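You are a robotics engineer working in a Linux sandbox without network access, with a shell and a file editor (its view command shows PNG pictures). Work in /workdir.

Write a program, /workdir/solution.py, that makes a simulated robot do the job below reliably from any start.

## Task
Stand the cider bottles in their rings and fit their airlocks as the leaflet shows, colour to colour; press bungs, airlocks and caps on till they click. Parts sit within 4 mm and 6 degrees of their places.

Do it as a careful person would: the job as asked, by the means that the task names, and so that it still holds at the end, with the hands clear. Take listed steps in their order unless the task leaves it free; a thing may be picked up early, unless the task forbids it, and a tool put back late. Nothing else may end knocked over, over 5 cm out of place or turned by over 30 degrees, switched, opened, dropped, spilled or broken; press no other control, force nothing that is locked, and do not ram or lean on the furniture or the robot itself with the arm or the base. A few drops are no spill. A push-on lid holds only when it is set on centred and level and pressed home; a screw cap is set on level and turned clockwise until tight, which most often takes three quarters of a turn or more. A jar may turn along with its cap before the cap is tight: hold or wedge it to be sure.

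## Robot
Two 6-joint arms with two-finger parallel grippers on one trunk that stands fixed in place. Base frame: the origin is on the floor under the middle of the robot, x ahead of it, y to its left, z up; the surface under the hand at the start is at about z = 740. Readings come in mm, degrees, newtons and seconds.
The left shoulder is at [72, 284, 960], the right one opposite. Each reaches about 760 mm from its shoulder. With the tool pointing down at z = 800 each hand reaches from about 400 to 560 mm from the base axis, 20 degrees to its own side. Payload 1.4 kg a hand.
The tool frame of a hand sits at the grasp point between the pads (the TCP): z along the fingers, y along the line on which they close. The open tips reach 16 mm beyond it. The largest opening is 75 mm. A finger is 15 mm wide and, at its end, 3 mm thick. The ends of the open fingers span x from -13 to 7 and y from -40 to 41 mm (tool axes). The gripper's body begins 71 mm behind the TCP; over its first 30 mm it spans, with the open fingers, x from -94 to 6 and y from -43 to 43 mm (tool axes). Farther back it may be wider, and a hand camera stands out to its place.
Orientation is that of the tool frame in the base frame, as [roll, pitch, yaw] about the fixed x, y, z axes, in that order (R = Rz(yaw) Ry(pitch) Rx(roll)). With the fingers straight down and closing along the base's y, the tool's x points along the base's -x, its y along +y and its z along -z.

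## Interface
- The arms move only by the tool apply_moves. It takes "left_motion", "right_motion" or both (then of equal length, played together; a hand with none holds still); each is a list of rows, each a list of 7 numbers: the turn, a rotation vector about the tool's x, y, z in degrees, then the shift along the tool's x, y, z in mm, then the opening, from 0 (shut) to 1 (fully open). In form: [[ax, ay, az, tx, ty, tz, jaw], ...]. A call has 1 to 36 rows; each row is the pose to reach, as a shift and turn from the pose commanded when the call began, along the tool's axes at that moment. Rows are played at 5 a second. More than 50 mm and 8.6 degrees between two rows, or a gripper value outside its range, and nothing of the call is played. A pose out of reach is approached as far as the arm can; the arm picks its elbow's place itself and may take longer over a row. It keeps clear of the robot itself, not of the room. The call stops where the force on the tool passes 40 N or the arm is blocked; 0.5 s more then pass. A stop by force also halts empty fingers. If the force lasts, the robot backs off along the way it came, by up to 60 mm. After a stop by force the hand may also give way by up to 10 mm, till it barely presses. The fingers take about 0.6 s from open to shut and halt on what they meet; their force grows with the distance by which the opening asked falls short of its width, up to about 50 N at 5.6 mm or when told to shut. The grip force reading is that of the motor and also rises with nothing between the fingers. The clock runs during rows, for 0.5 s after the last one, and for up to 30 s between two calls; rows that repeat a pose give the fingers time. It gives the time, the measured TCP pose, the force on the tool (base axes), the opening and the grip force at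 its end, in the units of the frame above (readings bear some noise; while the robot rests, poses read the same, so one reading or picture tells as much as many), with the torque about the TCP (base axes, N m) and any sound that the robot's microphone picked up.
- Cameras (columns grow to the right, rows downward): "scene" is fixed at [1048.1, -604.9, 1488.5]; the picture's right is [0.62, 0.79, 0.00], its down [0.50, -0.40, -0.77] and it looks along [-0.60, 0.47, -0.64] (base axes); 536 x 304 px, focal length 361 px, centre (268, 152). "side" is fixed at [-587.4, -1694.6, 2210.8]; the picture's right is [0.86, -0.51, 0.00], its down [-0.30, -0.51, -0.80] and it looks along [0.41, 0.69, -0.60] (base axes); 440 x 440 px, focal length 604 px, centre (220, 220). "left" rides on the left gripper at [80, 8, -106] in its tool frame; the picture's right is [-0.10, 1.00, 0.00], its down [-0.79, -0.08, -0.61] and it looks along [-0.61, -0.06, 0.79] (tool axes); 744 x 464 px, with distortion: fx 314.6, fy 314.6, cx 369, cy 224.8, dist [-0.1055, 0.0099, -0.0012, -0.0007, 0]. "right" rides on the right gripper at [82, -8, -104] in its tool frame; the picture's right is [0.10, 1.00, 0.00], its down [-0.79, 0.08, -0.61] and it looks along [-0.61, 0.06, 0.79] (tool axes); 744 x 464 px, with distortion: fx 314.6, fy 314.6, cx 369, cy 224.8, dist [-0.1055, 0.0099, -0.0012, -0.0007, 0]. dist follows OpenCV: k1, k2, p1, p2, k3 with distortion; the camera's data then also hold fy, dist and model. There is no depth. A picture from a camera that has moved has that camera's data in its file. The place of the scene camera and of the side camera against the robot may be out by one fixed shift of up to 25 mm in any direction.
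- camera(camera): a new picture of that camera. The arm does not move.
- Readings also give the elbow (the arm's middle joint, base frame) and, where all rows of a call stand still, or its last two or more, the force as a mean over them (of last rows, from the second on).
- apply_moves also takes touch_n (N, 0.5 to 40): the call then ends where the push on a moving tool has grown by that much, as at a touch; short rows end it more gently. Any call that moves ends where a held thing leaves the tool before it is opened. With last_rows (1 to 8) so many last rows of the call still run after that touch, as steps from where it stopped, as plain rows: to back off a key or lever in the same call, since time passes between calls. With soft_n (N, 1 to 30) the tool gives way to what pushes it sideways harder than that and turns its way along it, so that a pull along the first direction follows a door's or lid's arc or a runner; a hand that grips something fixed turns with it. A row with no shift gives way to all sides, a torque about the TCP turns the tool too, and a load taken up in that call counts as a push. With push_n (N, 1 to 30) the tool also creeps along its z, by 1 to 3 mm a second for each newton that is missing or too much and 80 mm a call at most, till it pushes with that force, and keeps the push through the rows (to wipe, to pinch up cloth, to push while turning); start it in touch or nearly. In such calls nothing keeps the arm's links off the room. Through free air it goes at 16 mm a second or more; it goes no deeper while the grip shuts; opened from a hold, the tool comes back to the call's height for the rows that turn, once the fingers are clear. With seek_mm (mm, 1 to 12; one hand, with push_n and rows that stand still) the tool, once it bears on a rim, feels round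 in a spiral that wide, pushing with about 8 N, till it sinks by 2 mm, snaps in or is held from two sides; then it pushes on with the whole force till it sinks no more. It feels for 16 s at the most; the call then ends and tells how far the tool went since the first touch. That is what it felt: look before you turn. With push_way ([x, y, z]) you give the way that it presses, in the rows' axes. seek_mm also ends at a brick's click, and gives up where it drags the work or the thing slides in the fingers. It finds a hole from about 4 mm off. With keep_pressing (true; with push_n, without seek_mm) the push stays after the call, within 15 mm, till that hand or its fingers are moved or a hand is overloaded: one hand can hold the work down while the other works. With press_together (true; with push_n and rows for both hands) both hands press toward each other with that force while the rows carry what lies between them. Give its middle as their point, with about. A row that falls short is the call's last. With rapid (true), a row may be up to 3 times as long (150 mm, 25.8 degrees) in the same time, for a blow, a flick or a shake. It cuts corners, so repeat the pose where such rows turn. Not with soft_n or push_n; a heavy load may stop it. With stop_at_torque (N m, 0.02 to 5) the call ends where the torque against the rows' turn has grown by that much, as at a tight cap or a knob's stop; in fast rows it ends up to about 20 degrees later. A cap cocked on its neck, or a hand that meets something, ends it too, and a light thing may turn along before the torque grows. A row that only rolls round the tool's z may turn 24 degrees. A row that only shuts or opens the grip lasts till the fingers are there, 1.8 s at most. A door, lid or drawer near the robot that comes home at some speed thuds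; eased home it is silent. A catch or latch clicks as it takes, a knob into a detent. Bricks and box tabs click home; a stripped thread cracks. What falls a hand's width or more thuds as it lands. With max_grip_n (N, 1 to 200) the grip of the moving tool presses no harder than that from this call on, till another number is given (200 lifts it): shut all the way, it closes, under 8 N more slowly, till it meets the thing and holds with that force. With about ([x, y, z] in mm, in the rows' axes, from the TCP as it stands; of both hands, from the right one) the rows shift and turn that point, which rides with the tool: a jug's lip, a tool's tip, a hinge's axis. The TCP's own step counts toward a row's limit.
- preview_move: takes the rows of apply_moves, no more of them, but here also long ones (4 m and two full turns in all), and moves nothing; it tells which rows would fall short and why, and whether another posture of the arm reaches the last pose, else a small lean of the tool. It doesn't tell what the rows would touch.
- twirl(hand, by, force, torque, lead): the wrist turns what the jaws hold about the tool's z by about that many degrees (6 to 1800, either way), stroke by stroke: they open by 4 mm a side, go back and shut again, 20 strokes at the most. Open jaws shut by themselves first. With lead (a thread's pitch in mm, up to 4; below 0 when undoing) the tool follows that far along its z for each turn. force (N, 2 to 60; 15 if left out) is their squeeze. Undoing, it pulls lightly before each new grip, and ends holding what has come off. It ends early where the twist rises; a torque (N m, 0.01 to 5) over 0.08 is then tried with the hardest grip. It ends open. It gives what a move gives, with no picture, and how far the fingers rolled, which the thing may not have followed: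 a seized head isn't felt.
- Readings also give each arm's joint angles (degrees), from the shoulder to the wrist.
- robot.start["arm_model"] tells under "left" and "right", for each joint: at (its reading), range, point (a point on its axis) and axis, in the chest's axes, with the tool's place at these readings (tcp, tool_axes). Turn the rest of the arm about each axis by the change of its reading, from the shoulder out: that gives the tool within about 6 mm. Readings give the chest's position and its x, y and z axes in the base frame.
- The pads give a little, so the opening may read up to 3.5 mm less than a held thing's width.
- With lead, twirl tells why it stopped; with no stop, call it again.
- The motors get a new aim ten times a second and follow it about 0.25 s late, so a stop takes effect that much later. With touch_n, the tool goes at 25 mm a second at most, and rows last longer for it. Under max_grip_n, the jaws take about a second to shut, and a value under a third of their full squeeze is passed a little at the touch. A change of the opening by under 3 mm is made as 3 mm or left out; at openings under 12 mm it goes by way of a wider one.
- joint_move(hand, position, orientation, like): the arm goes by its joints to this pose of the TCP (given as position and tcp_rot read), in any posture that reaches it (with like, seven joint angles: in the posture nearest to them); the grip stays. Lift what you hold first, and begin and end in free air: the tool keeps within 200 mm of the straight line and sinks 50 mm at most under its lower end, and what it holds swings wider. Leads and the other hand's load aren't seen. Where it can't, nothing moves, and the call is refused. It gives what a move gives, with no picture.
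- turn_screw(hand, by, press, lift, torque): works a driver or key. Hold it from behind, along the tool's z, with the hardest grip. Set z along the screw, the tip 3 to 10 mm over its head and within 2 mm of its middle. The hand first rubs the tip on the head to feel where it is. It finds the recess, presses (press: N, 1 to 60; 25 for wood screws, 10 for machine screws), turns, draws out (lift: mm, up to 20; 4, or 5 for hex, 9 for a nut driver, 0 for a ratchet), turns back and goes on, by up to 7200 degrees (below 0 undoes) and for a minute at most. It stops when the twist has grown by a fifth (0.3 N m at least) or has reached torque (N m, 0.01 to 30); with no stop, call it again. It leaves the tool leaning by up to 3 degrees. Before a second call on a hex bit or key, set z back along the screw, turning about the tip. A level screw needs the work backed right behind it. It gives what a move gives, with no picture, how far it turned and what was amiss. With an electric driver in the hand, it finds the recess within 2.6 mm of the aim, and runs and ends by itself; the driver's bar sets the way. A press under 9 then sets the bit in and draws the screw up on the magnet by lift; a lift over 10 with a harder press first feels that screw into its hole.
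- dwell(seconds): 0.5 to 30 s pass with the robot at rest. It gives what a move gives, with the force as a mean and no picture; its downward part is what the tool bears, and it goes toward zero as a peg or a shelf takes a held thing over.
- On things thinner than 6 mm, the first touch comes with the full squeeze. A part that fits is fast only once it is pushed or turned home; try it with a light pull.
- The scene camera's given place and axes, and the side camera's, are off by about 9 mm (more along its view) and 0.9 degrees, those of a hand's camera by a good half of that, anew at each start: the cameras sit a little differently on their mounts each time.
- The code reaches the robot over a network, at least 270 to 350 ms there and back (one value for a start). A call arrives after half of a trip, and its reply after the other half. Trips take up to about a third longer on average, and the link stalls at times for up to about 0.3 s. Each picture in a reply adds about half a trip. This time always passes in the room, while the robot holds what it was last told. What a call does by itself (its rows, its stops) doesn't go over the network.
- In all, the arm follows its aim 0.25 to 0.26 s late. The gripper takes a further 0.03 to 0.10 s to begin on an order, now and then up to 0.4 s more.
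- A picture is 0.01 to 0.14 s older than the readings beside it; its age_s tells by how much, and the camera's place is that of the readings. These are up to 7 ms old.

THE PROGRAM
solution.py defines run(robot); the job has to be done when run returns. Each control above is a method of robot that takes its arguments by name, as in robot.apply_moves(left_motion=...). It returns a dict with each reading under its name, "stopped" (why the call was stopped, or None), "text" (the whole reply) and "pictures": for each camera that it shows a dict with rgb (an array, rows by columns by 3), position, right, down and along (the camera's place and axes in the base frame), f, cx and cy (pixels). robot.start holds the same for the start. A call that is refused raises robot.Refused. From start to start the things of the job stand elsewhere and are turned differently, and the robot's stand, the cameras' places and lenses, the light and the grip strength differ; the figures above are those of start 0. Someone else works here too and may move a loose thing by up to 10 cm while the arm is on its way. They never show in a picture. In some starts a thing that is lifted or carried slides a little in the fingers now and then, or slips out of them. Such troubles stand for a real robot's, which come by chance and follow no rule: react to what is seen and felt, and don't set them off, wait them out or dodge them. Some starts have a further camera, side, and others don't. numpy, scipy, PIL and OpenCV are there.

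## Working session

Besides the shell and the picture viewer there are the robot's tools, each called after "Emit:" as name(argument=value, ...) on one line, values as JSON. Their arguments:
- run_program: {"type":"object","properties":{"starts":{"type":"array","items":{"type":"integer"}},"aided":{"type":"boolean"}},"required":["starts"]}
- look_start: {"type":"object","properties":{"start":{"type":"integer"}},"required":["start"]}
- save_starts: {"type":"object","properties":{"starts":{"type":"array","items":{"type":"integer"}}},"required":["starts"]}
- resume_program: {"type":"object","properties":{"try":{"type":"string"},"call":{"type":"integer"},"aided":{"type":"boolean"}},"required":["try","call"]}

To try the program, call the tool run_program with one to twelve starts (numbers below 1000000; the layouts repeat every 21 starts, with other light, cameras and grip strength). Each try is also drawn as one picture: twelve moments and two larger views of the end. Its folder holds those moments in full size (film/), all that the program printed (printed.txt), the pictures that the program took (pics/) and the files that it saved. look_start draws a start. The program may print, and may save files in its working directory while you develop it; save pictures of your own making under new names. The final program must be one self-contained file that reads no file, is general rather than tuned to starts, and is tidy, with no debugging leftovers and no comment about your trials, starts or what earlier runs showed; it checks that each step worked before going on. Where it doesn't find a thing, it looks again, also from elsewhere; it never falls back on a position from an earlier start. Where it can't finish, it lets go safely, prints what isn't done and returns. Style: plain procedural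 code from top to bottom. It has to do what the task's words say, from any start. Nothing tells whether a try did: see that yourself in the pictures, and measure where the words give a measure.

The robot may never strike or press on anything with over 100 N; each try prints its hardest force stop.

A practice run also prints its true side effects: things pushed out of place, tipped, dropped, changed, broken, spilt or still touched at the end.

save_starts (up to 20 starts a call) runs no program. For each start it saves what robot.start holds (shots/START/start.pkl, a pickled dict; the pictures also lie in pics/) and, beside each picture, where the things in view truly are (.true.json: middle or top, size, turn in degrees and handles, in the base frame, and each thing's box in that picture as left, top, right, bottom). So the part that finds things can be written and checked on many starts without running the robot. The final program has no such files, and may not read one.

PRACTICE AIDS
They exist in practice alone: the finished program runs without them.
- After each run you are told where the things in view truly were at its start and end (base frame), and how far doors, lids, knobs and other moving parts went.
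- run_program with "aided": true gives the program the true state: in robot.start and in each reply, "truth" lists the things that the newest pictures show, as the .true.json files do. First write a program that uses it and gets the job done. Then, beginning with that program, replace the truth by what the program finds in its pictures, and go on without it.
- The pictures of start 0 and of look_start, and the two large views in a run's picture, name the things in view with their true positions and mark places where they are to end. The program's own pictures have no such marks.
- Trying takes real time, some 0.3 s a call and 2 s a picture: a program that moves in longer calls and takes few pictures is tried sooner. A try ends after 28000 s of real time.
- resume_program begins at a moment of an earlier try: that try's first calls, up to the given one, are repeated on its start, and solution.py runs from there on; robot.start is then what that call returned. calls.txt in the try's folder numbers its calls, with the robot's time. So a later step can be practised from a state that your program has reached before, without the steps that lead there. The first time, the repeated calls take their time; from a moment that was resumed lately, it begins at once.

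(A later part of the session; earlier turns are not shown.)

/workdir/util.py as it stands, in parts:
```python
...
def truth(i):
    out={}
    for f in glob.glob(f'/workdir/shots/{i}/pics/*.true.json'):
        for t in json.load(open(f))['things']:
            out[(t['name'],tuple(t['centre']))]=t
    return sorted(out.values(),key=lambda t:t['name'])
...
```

```bash
cd /workdir && ls && cat kin.py && cat exp/base.py && cat exp/cal.py && cat mk.sh && cat util.py
```

```text
an1.py
an2.py
an3.py
an4.py
an5.py
an6.py
cal21.py
cams.pkl
exp
kin.py
kin0.py
mk.sh
pics
runs
shots
solution.py
start0
util.py
view
vis0.py
import numpy as np
from scipy.spatial.transform import Rotation as Ro
SIDE={'left':1.0,'right':-1.0}
LIM=np.array([[-148,173],[-88,118],[2,175],[-88,88],[2,178],[-118,118]],float)
def rx(a):
    c,s=np.cos(np.radians(a)),np.sin(np.radians(a)); return np.array([[1,0,0],[0,c,-s],[0,s,c]])
def ry(a):
    c,s=np.cos(np.radians(a)),np.sin(np.radians(a)); return np.array([[c,0,s],[0,1,0],[-s,0,c]])
def rz(a):
    c,s=np.cos(np.radians(a)),np.sin(np.radians(a)); return np.array([[c,-s,0],[s,c,0],[0,0,1]])
def fk(hand,q,chain=False):
    s=SIDE[hand]
    R=rz(-s*q[0]); p0=np.array([60,300*s,960.]); sh=p0+R@[20,0,0]
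    R=R@ry(q[1]); el=sh+R@[0,0,264]
    R=R@ry(q[2]); w5=el+R@[-60,0,245]
    R=R@ry(q[3]); w6=w5+R@[0,0,74]
    R=R@rx(-s*(q[4]-90))@rz(-s*q[5])
    p=w6+R@[44,0,166.3]
    if chain: return p,R,[p0,sh,el,w5,w6]
    return p,R
def ik(hand,p,R):
    s=SIDE[hand]
    w6=p-R@[44,0,166.3]-[60,300*s,960]
    yaw=np.degrees(np.arctan2(w6[1],w6[0]))
    A=rz(-yaw)@R; z=A[:,2]
    b=np.degrees(np.arcsin(np.clip(-z[1],-1,1)))
    phi=np.degrees(np.arctan2(z[0],z[2]))%360
    B=rx(-b)@ry(-phi)@A
    roll=np.degrees(np.arctan2(B[1,0],B[0,0]))
    r=np.hypot(w6[0],w6[1])-20-74*np.sin(np.radians(phi)); h=w6[2]-74*np.cos(np.radians(phi))
    L1,L2=264,np.hypot(60,245); off=np.degrees(np.arctan2(60,245))
    d=np.hypot(r,h); c=(d*d-L1*L1-L2*L2)/(2*L1*L2)
    e=np.arccos(np.clip(c,-1,1))
    q2=np.degrees(np.arctan2(r,h)-np.arctan2(L2*np.sin(e),L1+L2*np.cos(e)))
    q3=np.degrees(e)+off
    return np.array([-s*yaw,q2,q3,phi-q2-q3,90-s*b,-s*roll]), L1+L2-d
def tool(az,tilt,roll=0):
    return rz(az)@ry(180-tilt)@rz(roll)
if __name__=='__main__':
    from kin0 import *
    np.set_printoptions(precision=2,suppress=True)
    rng=np.random.default_rng(0)
    d=load(0)
    for h in SIDE:
        for k in range(4):
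            q=rng.uniform([-50,0,30,-60,30,-110],[50,90,120,80,150,110])
            H,_=fk_model(d['arm_model'][h],[q[0],q[1],0,*q[2:]])
            p,R=fk(h,q)
            print(H[:3,3]+[0,0,960]-p,abs(H[:3,:3]-R).max(),ik(h,p,R)[0]-q)
    for p,t in [([600,-40,1000],40),([680,-40,1000],50),([700,-40,1020],55),([740,-40,980],50)]:
        print(ik('right',np.array(p,float),tool(0,t)),ik('left',np.array(p,float),tool(0,t)))
import pickle
S={}
def eul(R): return Ro.from_matrix(R).as_euler('xyz',degrees=True).tolist()
def pose(h): return np.array(S['r'][h+'_position']),Ro.from_euler('xyz',S['r'][h+'_tcp_rot'],degrees=True).as_matrix()
def joints(h): return np.delete(S['r'][h+'_joint angles'],2)
def play(h,poses,jaw,**kw):
    for i in range(0,len(poses),36):
        p0,R0=S.get('cmd'+h) or pose(h)
        rows=[[*np.degrees(Ro.from_matrix(R0.T@R).as_rotvec()),*(R0.T@(p-p0)),jaw] for p,R in poses[i:i+36]]
        S['r']=S['robot'].apply_moves(**{h+'_motion':[[float(v) for v in r] for r in rows]},**kw)
        S['cmd'+h]=poses[i:i+36][-1]
        CALLS.append((h,S['cmd'+h],{k:v for k,v in S['r'].items() if k!='pictures'},S.get('tag')))
        if S['r']['stopped']:
            S['cmd'+h]=None
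            return S['r']['stopped']
def qmove(h,q1,jaw=1,step=30):
    q0=ik(h,*(S.get('cmd'+h) or pose(h)))[0]
    n=1
    while True:
        P=[fk(h,q0+(q1-q0)*k/n) for k in range(n+1)]
        if all(np.linalg.norm(a[0]-b[0])<step and np.degrees(Ro.from_matrix(a[1].T@b[1]).magnitude())<7 for a,b in zip(P,P[1:])): break
        n+=1
    return play(h,P[1:]+P[-1:],jaw)
def line(h,p,R,jaw=1,step=20,**kw):
    p0,R0=S.get('cmd'+h) or pose(h)
    v=Ro.from_matrix(R0.T@R).as_rotvec()
    n=int(max(np.linalg.norm(p-p0)/step,np.degrees(np.linalg.norm(v))/6))+1
    return play(h,[(p0+(p-p0)*k/n,R0@Ro.from_rotvec(v*k/n).as_matrix()) for k in range(1,n+1)],jaw,**kw)
def ok(h,p,R,m=2):
    q,sl=ik(h,np.array(p,float),R)
    return sl>2 and (q>LIM[:,0]+m).all() and (q<LIM[:,1]-m).all()
LOG=[];CALLS=[]
def snap(h,tag=''):
    c=S['robot'].camera(camera=h)
    LOG.append(dict(hand=h,tag=tag,r={k:v for k,v in S['r'].items() if k!='pictures'},pic=c['pictures'][h],truth=c.get('truth'),cmd=S.get('cmd'+h)))
    return c
def dump(): pickle.dump(LOG,open('log.pkl','wb')); pickle.dump(CALLS,open('calls.pkl','wb'))
def begin(robot):
    S.clear(); LOG.clear(); S['robot']=robot; S['r']=robot.start
def brief(h):
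    r=S['r']; return f"t{r['t']} {r[h+'_position']} {r[h+'_tcp_rot']} F{r[h+'_contact_force']} w{r[h+'_gripper_width']} ff{r[h+'_finger_force']} {r['stopped']}"
X={'left':np.r_[1.23,1.1,0.12,2.4,1.48,0.32,5.45,1.05,2.14,0.21,-0.25,-0.02,0.01,-0.1,0.29,0.41,0.01,np.zeros(5)],
   'right':np.r_[0.64,-0.82,-0.13,-0.69,1.49,0.03,1.06,4.95,-3.25,0.22,-0.25,-0.28,0.06,0.12,-0.02,0.05,0.15,np.zeros(5)]}
def axes(h,q):
    s=SIDE[h]; p,R,ch=fk(h,q,True); y=rz(-s*q[0])@[0,1,0]
    R5=rz(-s*q[0])@ry(q[1]+q[2]+q[3])
    return [np.array([0,0,1.]),y,y,y,R5[:,0],R[:,2]],ch+[ch[-1]],p,R
def grav(h,q):
    A,ch,p,R=axes(h,q)
    ms=[(1.4,(ch[1]+ch[2])/2,1),(1.0,(ch[2]+ch[3])/2,2),(.45,ch[3],2),(.4,ch[4],3),(.9,ch[4]+R@[8,0,75],5)]
    return np.array([sum(np.cross(c-ch[j],[0,0,-9.81*m/1000])@A[j] for m,c,k in ms if k>=j) for j in range(6)])
def true_of(h,p,R):
    q=ik(h,p,R)[0]; A,ch,_,_=axes(h,q); x=X[h]; dq=np.radians(x[:6]+np.r_[0,x[12:17]]*grav(h,q))
    for j in range(5,-1,-1):
        Rj=Ro.from_rotvec(A[j]*dq[j]).as_matrix(); p=ch[j]+Rj@(p-ch[j]); R=Rj@R
    return p,R
def read_of(h,p,R):
    p=np.array(p,float); a,B=p.copy(),R.copy()
    for _ in range(5):
        t,T=true_of(h,a,B); a=a+p-t; B=R@T.T@B
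    if not ok(h,a,B,0.5): print('UNREACHABLE',p,ik(h,a,B))
    return a,B
def go(h,p,R,jaw=1,far=False,fix=1,**kw):
    a,B=read_of(h,p,R)
    st=qmove(h,ik(h,a,B)[0],jaw) if far else line(h,a,B,jaw,**kw)
    for _ in range(fix):
        if st: break
        m,M=pose(h); c,C=S['cmd'+h]; st=play(h,[(c+a-m,B@M.T@C)]*2,jaw)
    return st
def th(name,near=None):
    T=[t for t in S['r']['truth'] if t['name']==name]
    if near is not None: T.sort(key=lambda t:np.linalg.norm(np.array(t['centre'])-near))
    return (T[0]['centre'],T[0]['yaw'],T[0]['tilt']) if T else None
def say(h,tag,*names):
    p,R=true_of(h,*pose(h)); r=S['r']; c=S.get('cmd'+h)
    extra=[k+':'+str(v) for k,v in r.items() if not k.startswith(('left_','right_','chest','truth','pictures','text','stopped','t')) and 'allow' not in k or k.startswith('touch')]
    print(tag,'t',r['t'],'tcp',p.round(1),'lag',(pose(h)[0]-c[0]).round(1) if c else None,'F',r[h+'_contact_force'],'w',r[h+'_gripper_width'],r[h+'_finger_force'],r['stopped'] or '',*[th(n,p) for n in names],*extra)
def grip(h,jaw,**kw): return play(h,[S.get('cmd'+h) or pose(h)]*5,jaw,**kw)
def Z(z): return np.array([0,0,z],float)
#!/bin/bash
(sed '/^if __name__/,$d' kin.py; cat exp/base.py "$@") > solution.py
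import pickle, json, glob, numpy as np
def load(i): return pickle.load(open(f'/workdir/shots/{i}/start.pkl','rb'))
def truth(i):
    out={}
    for f in glob.glob(f'/workdir/shots/{i}/pics/*.true.json'):
        for t in json.load(open(f))['things']:
            out[(t['name'],tuple(t['centre']))]=t
    return sorted(out.values(),key=lambda t:t['name'])
from PIL import Image, ImageDraw
def sheet(ims,path,cols=2,labels=None):
    ims=[Image.fromarray(np.ascontiguousarray(i)) if isinstance(i,np.ndarray) else i for i in ims]
    w=max(i.width for i in ims);h=max(i.height for i in ims)
    W=Image.new('RGB',(w*cols,h*((len(ims)+cols-1)//cols)))
    for k,i in enumerate(ims):
        i=i.copy()
        if labels: ImageDraw.Draw(i).text((3,3),str(labels[k]),fill='yellow')
        W.paste(i,(w*(k%cols),h*(k//cols)))
    W.save(path)
def log(run): return pickle.load(open(f'/workdir/runs/{run}/log.pkl','rb'))
```

```bash
cd /workdir && cat vis0.py && cat an2.py && ls exp && cat exp/e4.py exp/e5.py
```

```text
import numpy as np, cv2
from scipy.spatial.transform import Rotation as Ro
from scipy.optimize import least_squares
from util import *
from kin import *
def cam_of(pic): return np.array(pic['position'],float),Ro.from_matrix(np.array([pic['right'],pic['down'],pic['along']]).T).as_matrix()
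def proj(pic,C,R,P):
    X=(np.asarray(P,float)-C)@R
    z=np.maximum(X[...,2],1e-3); x=X[...,0]/z; y=X[...,1]/z
    k1,k2,p1,p2,k3=pic.get('dist',[0]*5); r2=np.minimum(x*x+y*y,4)
    g=1+k1*r2+k2*r2*r2+k3*r2**3
    u=x*g+2*p1*x*y+p2*(r2+2*x*x); v=y*g+p1*(r2+2*y*y)+2*p2*x*y
    return np.stack([pic['f']*u+pic['cx'],pic.get('fy',pic['f'])*v+pic['cy']],-1)
def rays(pic,R,uv):
    K=np.array([[pic['f'],0,pic['cx']],[0,pic.get('fy',pic['f']),pic['cy']],[0,0,1]])
    n=cv2.undistortPointsIter(np.asarray(uv,float).reshape(-1,1,2),K,np.array(pic.get('dist',[0]*5),float),None,None,(3,30,1e-7)).reshape(-1,2)
    d=np.c_[n,np.ones(len(n))]@R.T
    return d/np.linalg.norm(d,axis=1,keepdims=True)
def masks(rgb):
    f=cv2.GaussianBlur(rgb.astype(np.float32),(0,0),0.8)+6
    r,g,b=f[...,0],f[...,1],f[...,2]; m=f.max(2)
    return {'red':((r-np.maximum(g,b))/m>.36)&((g-b)/m<.16),'green':(g-np.maximum(r,b))/m>.16,'blue':((b-r)/m>.28)&(b>g)}
def blobs(rgb):
    out=[]
    for c,m in masks(rgb).items():
        n,lab,st,cen=cv2.connectedComponentsWithStats(m.astype(np.uint8))
        out+=[(c,cen[i],st[i]) for i in range(1,n) if st[i,4]>40]
    return out
def frame(a):
    a=a/np.linalg.norm(a); u=np.cross(a,[0,0,1] if abs(a[2])<.9 else [0,1,0]); u/=np.linalg.norm(u); return u,np.cross(a,u),a
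def outline(pic,C,R,pos,axis,pieces,n=40):
    u,v,a=frame(np.asarray(axis,float)); th=np.linspace(0,2*np.pi,n,endpoint=False)
    ring=np.cos(th)[:,None]*u+np.sin(th)[:,None]*v
    H=[]
    for pc in pieces:
        P=np.concatenate([pos+a*z+r*ring for z,r in pc]); X=(P-C)@R
        if X[:,2].min()<10: return np.zeros((0,3)),np.zeros((0,2))
        xy=(X[:,:2]/X[:,2:]*300).astype(np.float32); idx=cv2.convexHull(xy,returnPoints=False).ravel(); H.append((P[idx],xy[idx]))
    PP=[];NN=[]
    for i,(P,xy) in enumerate(H):
        Q=np.roll(P,-1,0); L=np.linalg.norm(np.roll(xy,-1,0)-xy,axis=1); s=np.r_[0,np.cumsum(L)]
        t=np.arange(0,s[-1],2.5); k=np.searchsorted(s,t,'right')-1
        p=P[k]+(Q[k]-P[k])*((t-s[k])/L[k])[:,None]; d=Q[k]-P[k]; d/=np.linalg.norm(d,axis=1,keepdims=True)
        X=(p-C)@R; w=X[:,:2]/X[:,2:]*300
        keep=np.array([all(j==i or cv2.pointPolygonTest(H[j][1],(float(x),float(y)),True)<-1.5 for j in range(len(H))) for x,y in w],bool)
        tt=proj(pic,C,R,p+.1*d)-proj(pic,C,R,p); tt/=np.linalg.norm(tt,axis=1,keepdims=True)+1e-12
        PP.append(p[keep]); NN.append(np.c_[tt[:,1],-tt[:,0]][keep])
    return np.concatenate(PP),np.concatenate(NN)
def edges(img,mask,uv,nrm,span):
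    s=np.arange(-span-3,span+3.01,.5)
    G=(uv[:,None]+s[None,:,None]*nrm[:,None]).astype(np.float32)
    prof=cv2.remap(img,G[...,0],G[...,1],cv2.INTER_LINEAR); m=cv2.remap(mask,G[...,0],G[...,1],cv2.INTER_LINEAR)
    off=np.full(len(uv),np.nan); h,w=mask.shape
    for i in range(len(uv)):
        if not(4<uv[i,0]<w-5 and 4<uv[i,1]<h-5): continue
        k=np.flatnonzero((m[i,6:-7]>=.5)&(m[i,7:-6]<.5))+6
        if not len(k): continue
        k=k[np.argmin(abs(s[k]))]
        a=prof[i,k-6:k-3].mean(0); b=prof[i,k+4:k+7].mean(0); d=a-b
        if d@d<400 or (b.max()<75 and b.max()-b.min()<14): continue
        t=np.clip((prof[i,k-4:k+5]-b)@d/(d@d),0,1)
        off[i]=s[k-4]-.25+.5*t.sum()
    return off
SH={'cap':[[(0,20),(12.5,20),(14,18.5)]],'bung':[[(12,17),(25,17),(26,16)],[(0,10),(3,11.5),(12,11.5)]]}
def solve_cam(pic,T,prior=1.):
    C0,R0=cam_of(pic); B=blobs(pic['rgb'])
    obj=[(t['name'].split()[0],t['name'].split()[-1],np.array(t['centre'][:2]+[740.])) for t in T if t['name'].split()[-1] in SH]
    best=None
    for c,k,p in obj:
        pc=p+[0,0,7 if k=='cap' else 16]
        for bc,cen,st in B:
            if bc!=c: continue
            d1=rays(pic,R0,cen)[0]; d2=(pc-C0)/np.linalg.norm(pc-C0); v=np.cross(d1,d2)
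            if np.linalg.norm(v)>.15 or d1@d2<0: continue
            for tw in np.radians([-4,-2,0,2,4]):
                R=Ro.from_rotvec(d2*tw).as_matrix()@Ro.from_rotvec(v).as_matrix()@R0
                e=np.array([min([np.linalg.norm(proj(pic,C0,R,p2+[0,0,7 if k2=='cap' else 16])-ce) for b2,ce,_ in B if b2==c2]+[12]) for c2,k2,p2 in obj])
                if best is None or e.sum()<best[0]: best=(e.sum(),R,e)
    if best is None or (best[2]<12).sum()<3: return None
    C,R=C0.copy(),best[1]; img=pic['rgb'].astype(np.float32); M={c:m.astype(np.float32) for c,m in masks(pic['rgb']).items()}
    for span in (12,8,4,2,2):
        P=[];N=[];U=[];I=[]
        for i,(c,k,p) in enumerate(obj):
            p3,n=outline(pic,C,R,p,[0,0,1],SH[k])
            if len(p3)<5: continue
            uv=proj(pic,C,R,p3); o=edges(img,M[c],uv,n,span); g=~np.isnan(o)
            if g.mean()>.6: P.append(p3[g]);N.append(n[g]);U.append((uv+o[:,None]*n)[g]);I.append(np.full(g.sum(),i))
        if len(P)<3: return None
        P,N,U,I=map(np.concatenate,(P,N,U,I))
        f=lambda x:np.r_[((proj(pic,C+x[:3],Ro.from_rotvec(x[3:]/300).as_matrix()@R,P)-U)*N).sum(1),(C+x[:3]-C0)/10*prior]
        r=least_squares(f,np.zeros(6),loss='soft_l1',f_scale=span/4); C=C+r.x[:3]; R=Ro.from_rotvec(r.x[3:]/300).as_matrix()@R
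    return C,R,P,N,U,I,r.fun[:-3],obj
if __name__=='__main__':
    np.set_printoptions(precision=1,suppress=True,linewidth=170)
    out={}
    for run in ('005_start0','005_start21','005_start42','005_start3'):
        L=log(run); T=truth(int(run.split('start')[1])%21); out[run]=[]
        for l in L:
            s=solve_cam(l['pic'],T)
            if s is None: continue
            C,R,P,N,U,I,res,obj=s; C0,R0=cam_of(l['pic']); h=l['hand']
            Rt=Ro.from_euler('xyz',l['r'][h+'_tcp_rot'],degrees=True).as_matrix()
            q=np.delete(l['r'][h+'_joint angles'],2)
            pic={k:v for k,v in l['pic'].items() if k!='rgb'}
            out[run].append(dict(h=h,q=q,r=l['r'],pic=pic,C=C,R=R,P=P,N=N,U=U,I=I,res=res,obj=obj))
            if run=='005_start21': print(h,q,len(set(I)),'dC',C-C0,'rot(world)',np.degrees(Ro.from_matrix(R@R0.T).as_rotvec()),'rms %.2f mean %.2f'%(res.std(),res.mean()))
    pickle.dump(out,open('cams.pkl','wb'))
from vis0 import *
np.set_printoptions(precision=2,suppress=True,linewidth=200)
D=pickle.load(open('cams.pkl','rb'))
exec(open('an1.py').read().split('import sys')[0].split("'rb'))")[1])
def run_fit(O,h,use,show=False):
    # linear model about the read pose, re-linearised
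    names=['off']*6+['camp']*3+['camr']*3+['grav']*5+['baser']*2+['basep']*3+['f','c','c','k1','edge']+['play']*6+['dir']*6
    sig=np.array([3]*6+[4]*3+[.6]*3+[.3,.3,1,1,1]+[1,1,5,5,5]+[.01,3,3,.01,.3]+[.5]*12)*np.array([1 if n in use else 1e-6 for n in names])
    n=len(sig); no=6*2; nr=6*len(O)
    def res(o,x,dq,dp):
        x=x.copy(); g=o.setdefault('g',grav(h,o['q'])); x[:6]+=dq+x[27:33]*np.tanh(g/.05)+x[33:39]*o['dir']
        C,R=model(o,x); pic=dict(o['pic']); pic['f']*=1+x[22]; pic['fy']*=1+x[22]; pic['cx']+=x[23]; pic['cy']+=x[24]; pic['dist']=pic['dist']+[x[25],0,0,0,0]
        P=o['P']+np.c_[dp.reshape(6,2),np.zeros(6)][o['I']]
        return ((proj(pic,C,R,P)-o['U'])*o['N']).sum(1)+x[26]
    sq=.3 if 'rand' in use else 1e-6
    z=np.zeros(n+no+nr); S=np.r_[sig,[.3]*no,[sq]*nr]
    for it in range(3):
        H=np.eye(len(z)); b=-z.copy(); rr=[]
        for k,o in enumerate(O):
            idx=np.r_[np.arange(n+no),n+no+6*k+np.arange(6)]
            f=lambda v:res(o,v[:n],v[n+no:],v[n:n+no])
            v=z[idx]*S[idx]; r=f(v); J=np.stack([(f(v+np.eye(len(v))[i]*S[idx][i]*.01)-r)/.01 if S[idx][i]>1e-5 else 0*r for i in range(len(v))],1)
            w=1/(1+(r/(1 if it else 30))**2)/1.0
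            H[np.ix_(idx,idx)]+=J.T@(J*w[:,None]); b[idx]-=J.T@(w*r); rr.append(r)
        z+=np.linalg.solve(H,b)
    x=z*S; rr=np.concatenate(rr)
    print('   rms %.2f'%rr.std(),' '.join(f"{u}{x[:n][np.array(names)==u]}" for u in use if u in names), 'rand',x[n+no:].reshape(-1,6).std(0))
    if show:
        for k,o in enumerate(O): print(o['q'],o['dir'],o['g'],x[n+no+6*k:][:6])
for run,L in D.items():
    full=log(run)
    for h in SIDE:
        O=[o for o in L if o['h']==h]; qs=[np.delete(l['r'][h+'_joint angles'],2) for l in full if l['hand']==h]
        for o in O:
            k=[i for i,q in enumerate(qs) if (q==o['q']).all()][0]; o['dir']=np.sign(qs[k]-(qs[k-1] if k else [0,0,60,70,90,0]))
        print(run,h)
        run_fit(O,h,['off','camp','camr','edge','grav','f','c','k1'])
        run_fit(O,h,['off','camp','camr','edge','grav','play','dir'])
        run_fit(O,h,['off','camp','camr','edge','grav','rand'],run=='005_start21' and h=='left')
base.py
cal.py
e1.py
e2.py
e3.py
e4.py
e5.py
def run(robot):
    begin(robot)
    qmove('left',np.array([0,-30,100,60,90,0.]))
    h='right'; n='green trial bottle'
    R=tool(22,48); b=np.array([641,-34,740.]); g=b+Z(131)-R@[0,0,5]
    go(h,g-R@[0,0,40]+Z(30),R,far=True); snap(h); go(h,g,R); snap(h); say(h,'at',n)
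    grip(h,0); say(h,'shut',n)
    go(h,g+Z(50),R,0); snap(h); say(h,'lift',n)
    off=np.array(th(n)[0])-true_of(h,*pose(h))[0]; print(off)
    r=np.array([500,-50,812.])-off
    go(h,r+Z(50),R,0); snap(h); say(h,'over',n)
    r[:2]+=(np.array([500,-50])-th(n)[0][:2])
    for z in (44,38,32,26,20,16,12):
        go(h,r+Z(z),R,0,fix=0); say(h,z,n)
    snap(h); grip(h,1); say(h,'open',n)
    go(h,r+Z(60)-R@[0,0,40],R); snap(h); say(h,'back',n)
    bot=np.array(th(n)[0]); top=bot+Z(72.5); n='green bung'
    R=tool(-36,30); g=np.array([321,-492,740+14.])+Z(0)-R@[6,0,16]+rz(-36)@[2,0,0]
    go(h,g+Z(140),R,far=True); go(h,g+Z(40),R); snap(h); go(h,g,R); snap(h); say(h,'at',n)
    grip(h,0); say(h,'shut',n); snap(h)
    go(h,g+Z(190),R,0); say(h,'lift',n)
    p,Rt=true_of(h,*pose(h)); off=Rt.T@(np.array(th(n)[0])-p); print(off)
    R=tool(25,30); r=top+Z(1)-R@off
    go(h,r+Z(30),R,0,far=True); snap(h); say(h,'over',n)
    r[:2]+=(top[:2]-th(n)[0][:2])
    for z in (16,12,8,4,0,-3,-6,-9,-12,-15,-18):
        st=go(h,r+Z(z),R,0,fix=0); say(h,z,n,'green trial bottle')
        if st or 'click' in S['r']['text']: print(S['r']['text']); break
    snap(h); grip(h,1); say(h,'open',n)
    go(h,r+Z(30)-R@[0,0,40],R); snap(h); say(h,'back',n)
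    dump()
def run(robot):
    begin(robot)
    qmove('left',np.array([0,-30,100,60,90,0.]))
    h='right'
    for p,az,t in (([410,-440,740],-20,30),([400,-250,740],50,30),([650,-480,740],-15,45)):
        R=tool(az,t); g=np.array(p)-R@[6,0,16]
        S['tag']=None
        go(h,g+Z(140),R,0,far=True); go(h,g+Z(10),R,0)
        for z in (5,0,-5,-10,-15,-20,-25,-30,-30,-20,-10,0,10):
            S['tag']='press'
            st=go(h,g+Z(z),R,0,fix=0); say(h,z)
            if st: break
        S['tag']=None
        go(h,g+Z(140),R,0)
    # camera clearance
    for t in (50,55,60,65,70,75):
        R=tool(-15,t); g=np.array([680,-470,746])-R@[6,0,16]
        go(h,g+Z(40),R,0); st=go(h,g,R,0,fix=0,step=8); say(h,'cam%d'%t); 
        if st or abs(pose(h)[0][2]-S['cmd'+h][0][2])>5: break
    robot.camera(camera='side')
    go(h,g+Z(180),tool(-15,50),0)
    n='green trial bottle'
    R=tool(22,48); b=np.array([641,-34,740.]); g=b+Z(131)-R@[0,0,5]
    go(h,g-R@[0,0,40]+Z(30),R,far=True); go(h,g,R); grip(h,0)
    S['tag']='load'
    for p,az in (([641,-34,940],22),([500,-50,950],22),([500,-150,950],20),([400,-300,950],0),([400,-300,950],50),([400,-300,950],-50),([600,-400,950],0),([700,-400,950],0)):
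        go(h,np.array(p,float),tool(az,48),0,fix=0); say(h,'load',n)
        S['r']=robot.dwell(seconds=2); say(h,'  dwell',n)
    dump()
```

View /workdir/start0/pics/000_scene.png

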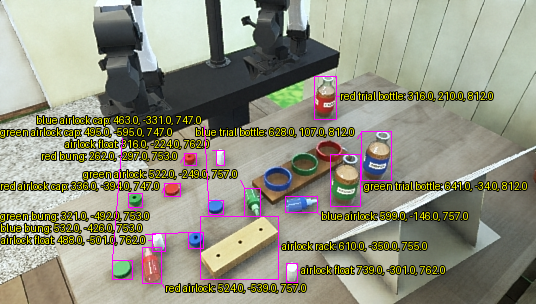

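View /workdir/start0/pics/000_right.png

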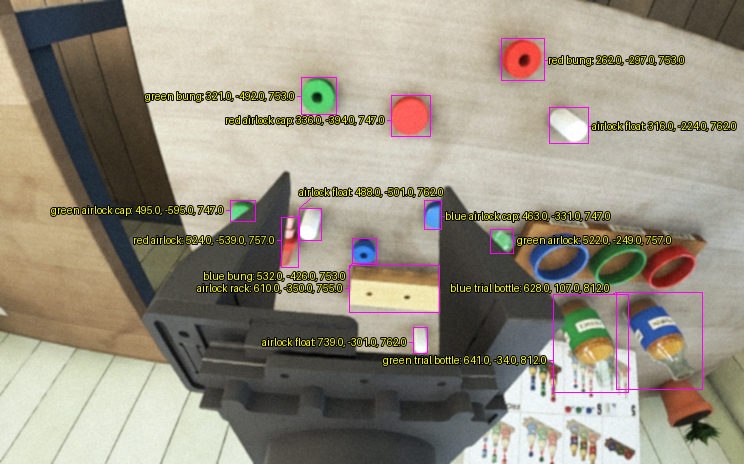

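```bash
cd /workdir && python3 -c "
from util import *
for i in range(21):
    T=truth(i)
    print(i,' | '.join('%s %d,%d%s'%(''.join(w[:2] if k else w[0] for k,w in enumerate(t['name'].replace('trial ','').split())),t['centre'][0],t['centre'][1],(' y%d'%t['yaw']) if 'airlock' in t['name'] and 'cap' not in t['name'] and 'float' not in t['name'] or 'rack' in t['name'] else '') for t in T))
print(truth(0)[0]); print([t['name'] for t in truth(0)])
"; ls view; ls runs/008_start21
```

```text
0 afl 316,-224 | afl 488,-501 | afl 739,-301 | ara 610,-350 y-90 | bai 599,-146 y-10 | baica 463,-331 | bbu 532,-426 | bbo 628,107 | gai 522,-249 y-110 | gaica 495,-595 | gbu 321,-492 | gbo 641,-34 | rai 524,-539 y75 | raica 336,-394 | rbu 262,-297 | rbo 316,210
1 afl 385,109 | afl 437,-283 | afl 503,-267 | bai 339,-335 y-46 | baica 672,-54 | bbu 694,-278 | bbo 666,365 | gai 400,-365 y130 | gaica 285,-328 | gbu 728,-132 | gbo 633,67 | rai 452,-200 y-46 | raica 372,-11 | rbu 576,-28 | rbo 383,270
2 afl 710,194 | afl 415,122 | afl 585,269 | bai 409,203 y-126 | baica 645,331 | bbu 489,-104 | bbo 375,572 | gai 638,-220 y-63 | gaica 320,140 | gbu 443,-168 | gbo 315,297 | rai 635,155 y-158 | raica 327,11 | rbu 609,-137 | rbo 652,566
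3 afl 376,-337 | afl 379,189 | afl 368,-383 | bai 707,-170 y-88 | baica 666,-63 | bbu 369,-33 | bbo 440,383 | gai 637,56 y70 | gaica 314,-169 | gbu 625,-393 | gbo 598,430 | rai 475,-441 y-128 | raica 547,-342 | rbu 713,-319 | rbo 318,293
4 afl 726,338 | afl 488,293 | afl 388,488 | bai 488,600 y126 | baica 484,545 | bbu 418,106 | bbo 74,649 | gai 520,426 y73 | gaica 508,204 | gbu 542,524 | gbo -4,742 | rai 415,274 y-98 | raica 762,189 | rbu 565,44 | rbo 329,678
5 afl 536,342 | afl 721,-133 | afl 300,118 | ara 560,-50 y-90 | bai 639,232 y22 | baica 271,-152 | bbu 324,-59 | bbo 439,491 | gai 531,110 y-131 | gaica 413,-134 | gbu 500,-180 | gbo 555,433 | rai 620,-95 y9 | raica 559,-305 | rbu 735,-84 | rbo 421,658
6 afl 599,64 | afl 691,-13 | afl 610,-109 | ara 598,-297 y-90 | bai 689,-285 y-83 | baica 299,-242 | bbu 442,-347 | bbo 698,323 | gai 502,-369 y85 | gaica 460,-497 | gbu 556,-467 | gbo 401,257 | rai 652,-178 y-95 | raica 518,-227 | rbu 452,-256 | rbo 300,390
7 afl 604,-92 | afl 556,168 | afl 474,174 | ara 547,46 y-86 | bai 642,153 y104 | baica 580,283 | bbu 688,-75 | bbo 586,613 | gai 612,-4 y-33 | gaica 341,30 | gbu 543,-220 | gbo 430,594 | rai 432,13 y-82 | raica 628,-162 | rbu 401,-42 | rbo 254,376
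8 afl 365,-272 | afl 689,47 | afl 488,-81 | bai 504,-159 y-33 | baica 637,-328 | bbu 703,-166 | bbo 405,333 | gai 685,-281 y-129 | gaica 413,-38 | gbu 670,-42 | gbo 353,196 | rai 659,167 y130 | raica 385,-124 | rbu 570,-301 | rbo 348,626
9 afl 593,228 | afl 595,-16 | afl 710,-34 | ara 610,-200 y-90 | bai 426,-196 y-142 | baica 282,-67 | bbu 678,39 | bbo 365,156 | gai 552,-303 y151 | gaica 359,38 | gbu 683,-269 | gbo 421,272 | rai 469,-431 y-168 | raica 434,-288 | rbu 542,-431 | rbo 308,357
10 afl 332,320 | afl 273,175 | afl 583,215 | bai 526,173 y-76 | baica 474,-177 | bbu 366,-181 | bbo 623,442 | gai 557,361 y-39 | gaica 249,-48 | gbu 629,162 | gbo 521,682 | rai 629,103 y-27 | raica 356,122 | rbu 652,-16 | rbo 333,676
11 afl 456,-482 | afl 342,-225 | afl 320,-400 | bai 367,-424 y-100 | baica 676,-194 | bbu 539,-268 | bbo 681,137 | gai 619,-227 y-5 | gaica 509,-557 | gbu 566,-329 | gbo 604,411 | rai 483,-361 y-176 | raica 451,-229 | rbu 754,-285 | rbo 500,321
12 afl 717,-146 | afl 294,-199 | afl 463,-109 | ara 589,-213 y-89 | bai 621,68 y118 | baica 387,-125 | bbu 487,-367 | bbo 342,282 | gai 726,-391 y14 | gaica 627,-37 | gbu 764,-349 | gbo 366,151 | rai 570,-104 y-97 | raica 445,-227 | rbu 544,-436 | rbo 574,340
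13 afl 707,-4 | afl 593,29 | afl 541,-466 | bai 703,-186 y23 | baica 324,-2 | bbu 491,-293 | bbo 653,155 | gai 689,-276 y-145 | gaica 389,-361 | gbu 458,-161 | gbo 745,402 | rai 461,-353 y8 | raica 393,-135 | rbu 312,-196 | rbo 390,376
14 afl 358,218 | afl 605,234 | afl 438,-203 | ara 610,0 y-90 | bai 298,134 y-143 | baica 681,290 | bbu 445,-88 | bbo 604,587 | gai 473,3 y82 | gaica 387,12 | gbu 529,-97 | gbo 354,387 | rai 684,112 y-55 | raica 298,132 | rbu 683,-26 | rbo 368,550
15 afl 710,-216 | afl 437,-245 | afl 697,-117 | ara 610,-350 y-90 | bai 415,-548 y32 | baica 379,-92 | bbu 418,-416 | bbo 624,81 | gai 536,-448 y6 | gaica 492,-462 | gbu 652,-175 | gbo 644,-39 | rai 590,-154 y-4 | raica 329,-166 | rbu 720,-417 | rbo 386,257
16 afl 692,-71 | afl 597,-316 | afl 394,-209 | ara 610,-100 y-90 | bai 660,163 y-173 | baica 617,250 | bbu 321,-114 | bbo 588,497 | gai 645,349 y-103 | gaica 649,93 | gbu 495,-140 | gbo 447,700 | rai 374,156 y-14 | raica 355,200 | rbu 550,-241 | rbo 442,427
17 afl 589,341 | afl 657,234 | afl 611,180 | ara 610,0 y-90 | bai 470,-45 y46 | baica 676,171 | bbu 471,-232 | bbo 533,605 | gai 390,129 y32 | gaica 275,57 | gbu 704,79 | gbo 341,416 | rai 652,-193 y-106 | raica 553,-139 | rbu 371,-103 | rbo 336,601
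18 afl 664,-67 | afl 518,-112 | afl 276,-287 | ara 610,-200 y-90 | bai 428,-434 y-48 | baica 378,-227 | bbu 630,-332 | bbo 390,160 | gai 587,106 y-54 | gaica 589,-9 | gbu 464,-206 | gbo 539,309 | rai 515,-422 y-15 | raica 748,-91 | rbu 569,-361 | rbo 401,384
19 afl 498,-273 | afl 566,-27 | afl 677,190 | ara 650,-4 y-91 | bai 424,-222 y-141 | baica 383,95 | bbu 388,-103 | bbo 404,318 | gai 721,-47 y86 | gaica 513,52 | gbu 658,-212 | gbo 624,633 | rai 344,147 y-27 | raica 602,209 | rbu 536,-145 | rbo 348,501
20 afl 706,-69 | afl 637,36 | afl 279,-333 | ara 613,-329 y-86 | bai 374,-353 y130 | baica 350,70 | bbu 490,-554 | bbo 616,133 | gai 447,-449 y19 | gaica 367,-346 | gbu 681,-489 | gbo 364,179 | rai 568,-406 y13 | raica 309,-57 | rbu 635,-102 | rbo 477,330
{'name': 'airlock float', 'centre': [316.0, -224.0, 762.0], 'size': [22.0, 22.0, 44.0], 'yaw': 169.0, 'tilt': 0, 'foot_top_z': [740.0, 784.0], 'box': [176, 144, 213, 178]}
['airlock float', 'airlock float', 'airlock float', 'airlock rack', 'blue airlock', 'blue airlock cap', 'blue bung', 'blue trial bottle', 'green airlock', 'green airlock cap', 'green bung', 'green trial bottle', 'red airlock', 'red airlock cap', 'red bung', 'red trial bottle']
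a.png
b.png
s0_left.png
s0_right.png
s0_scene.png
s0_side.png
scenes0.png
scenes1.png
calls.txt
film
film.png
log.pkl
pics
printed.txt
solution.py
```

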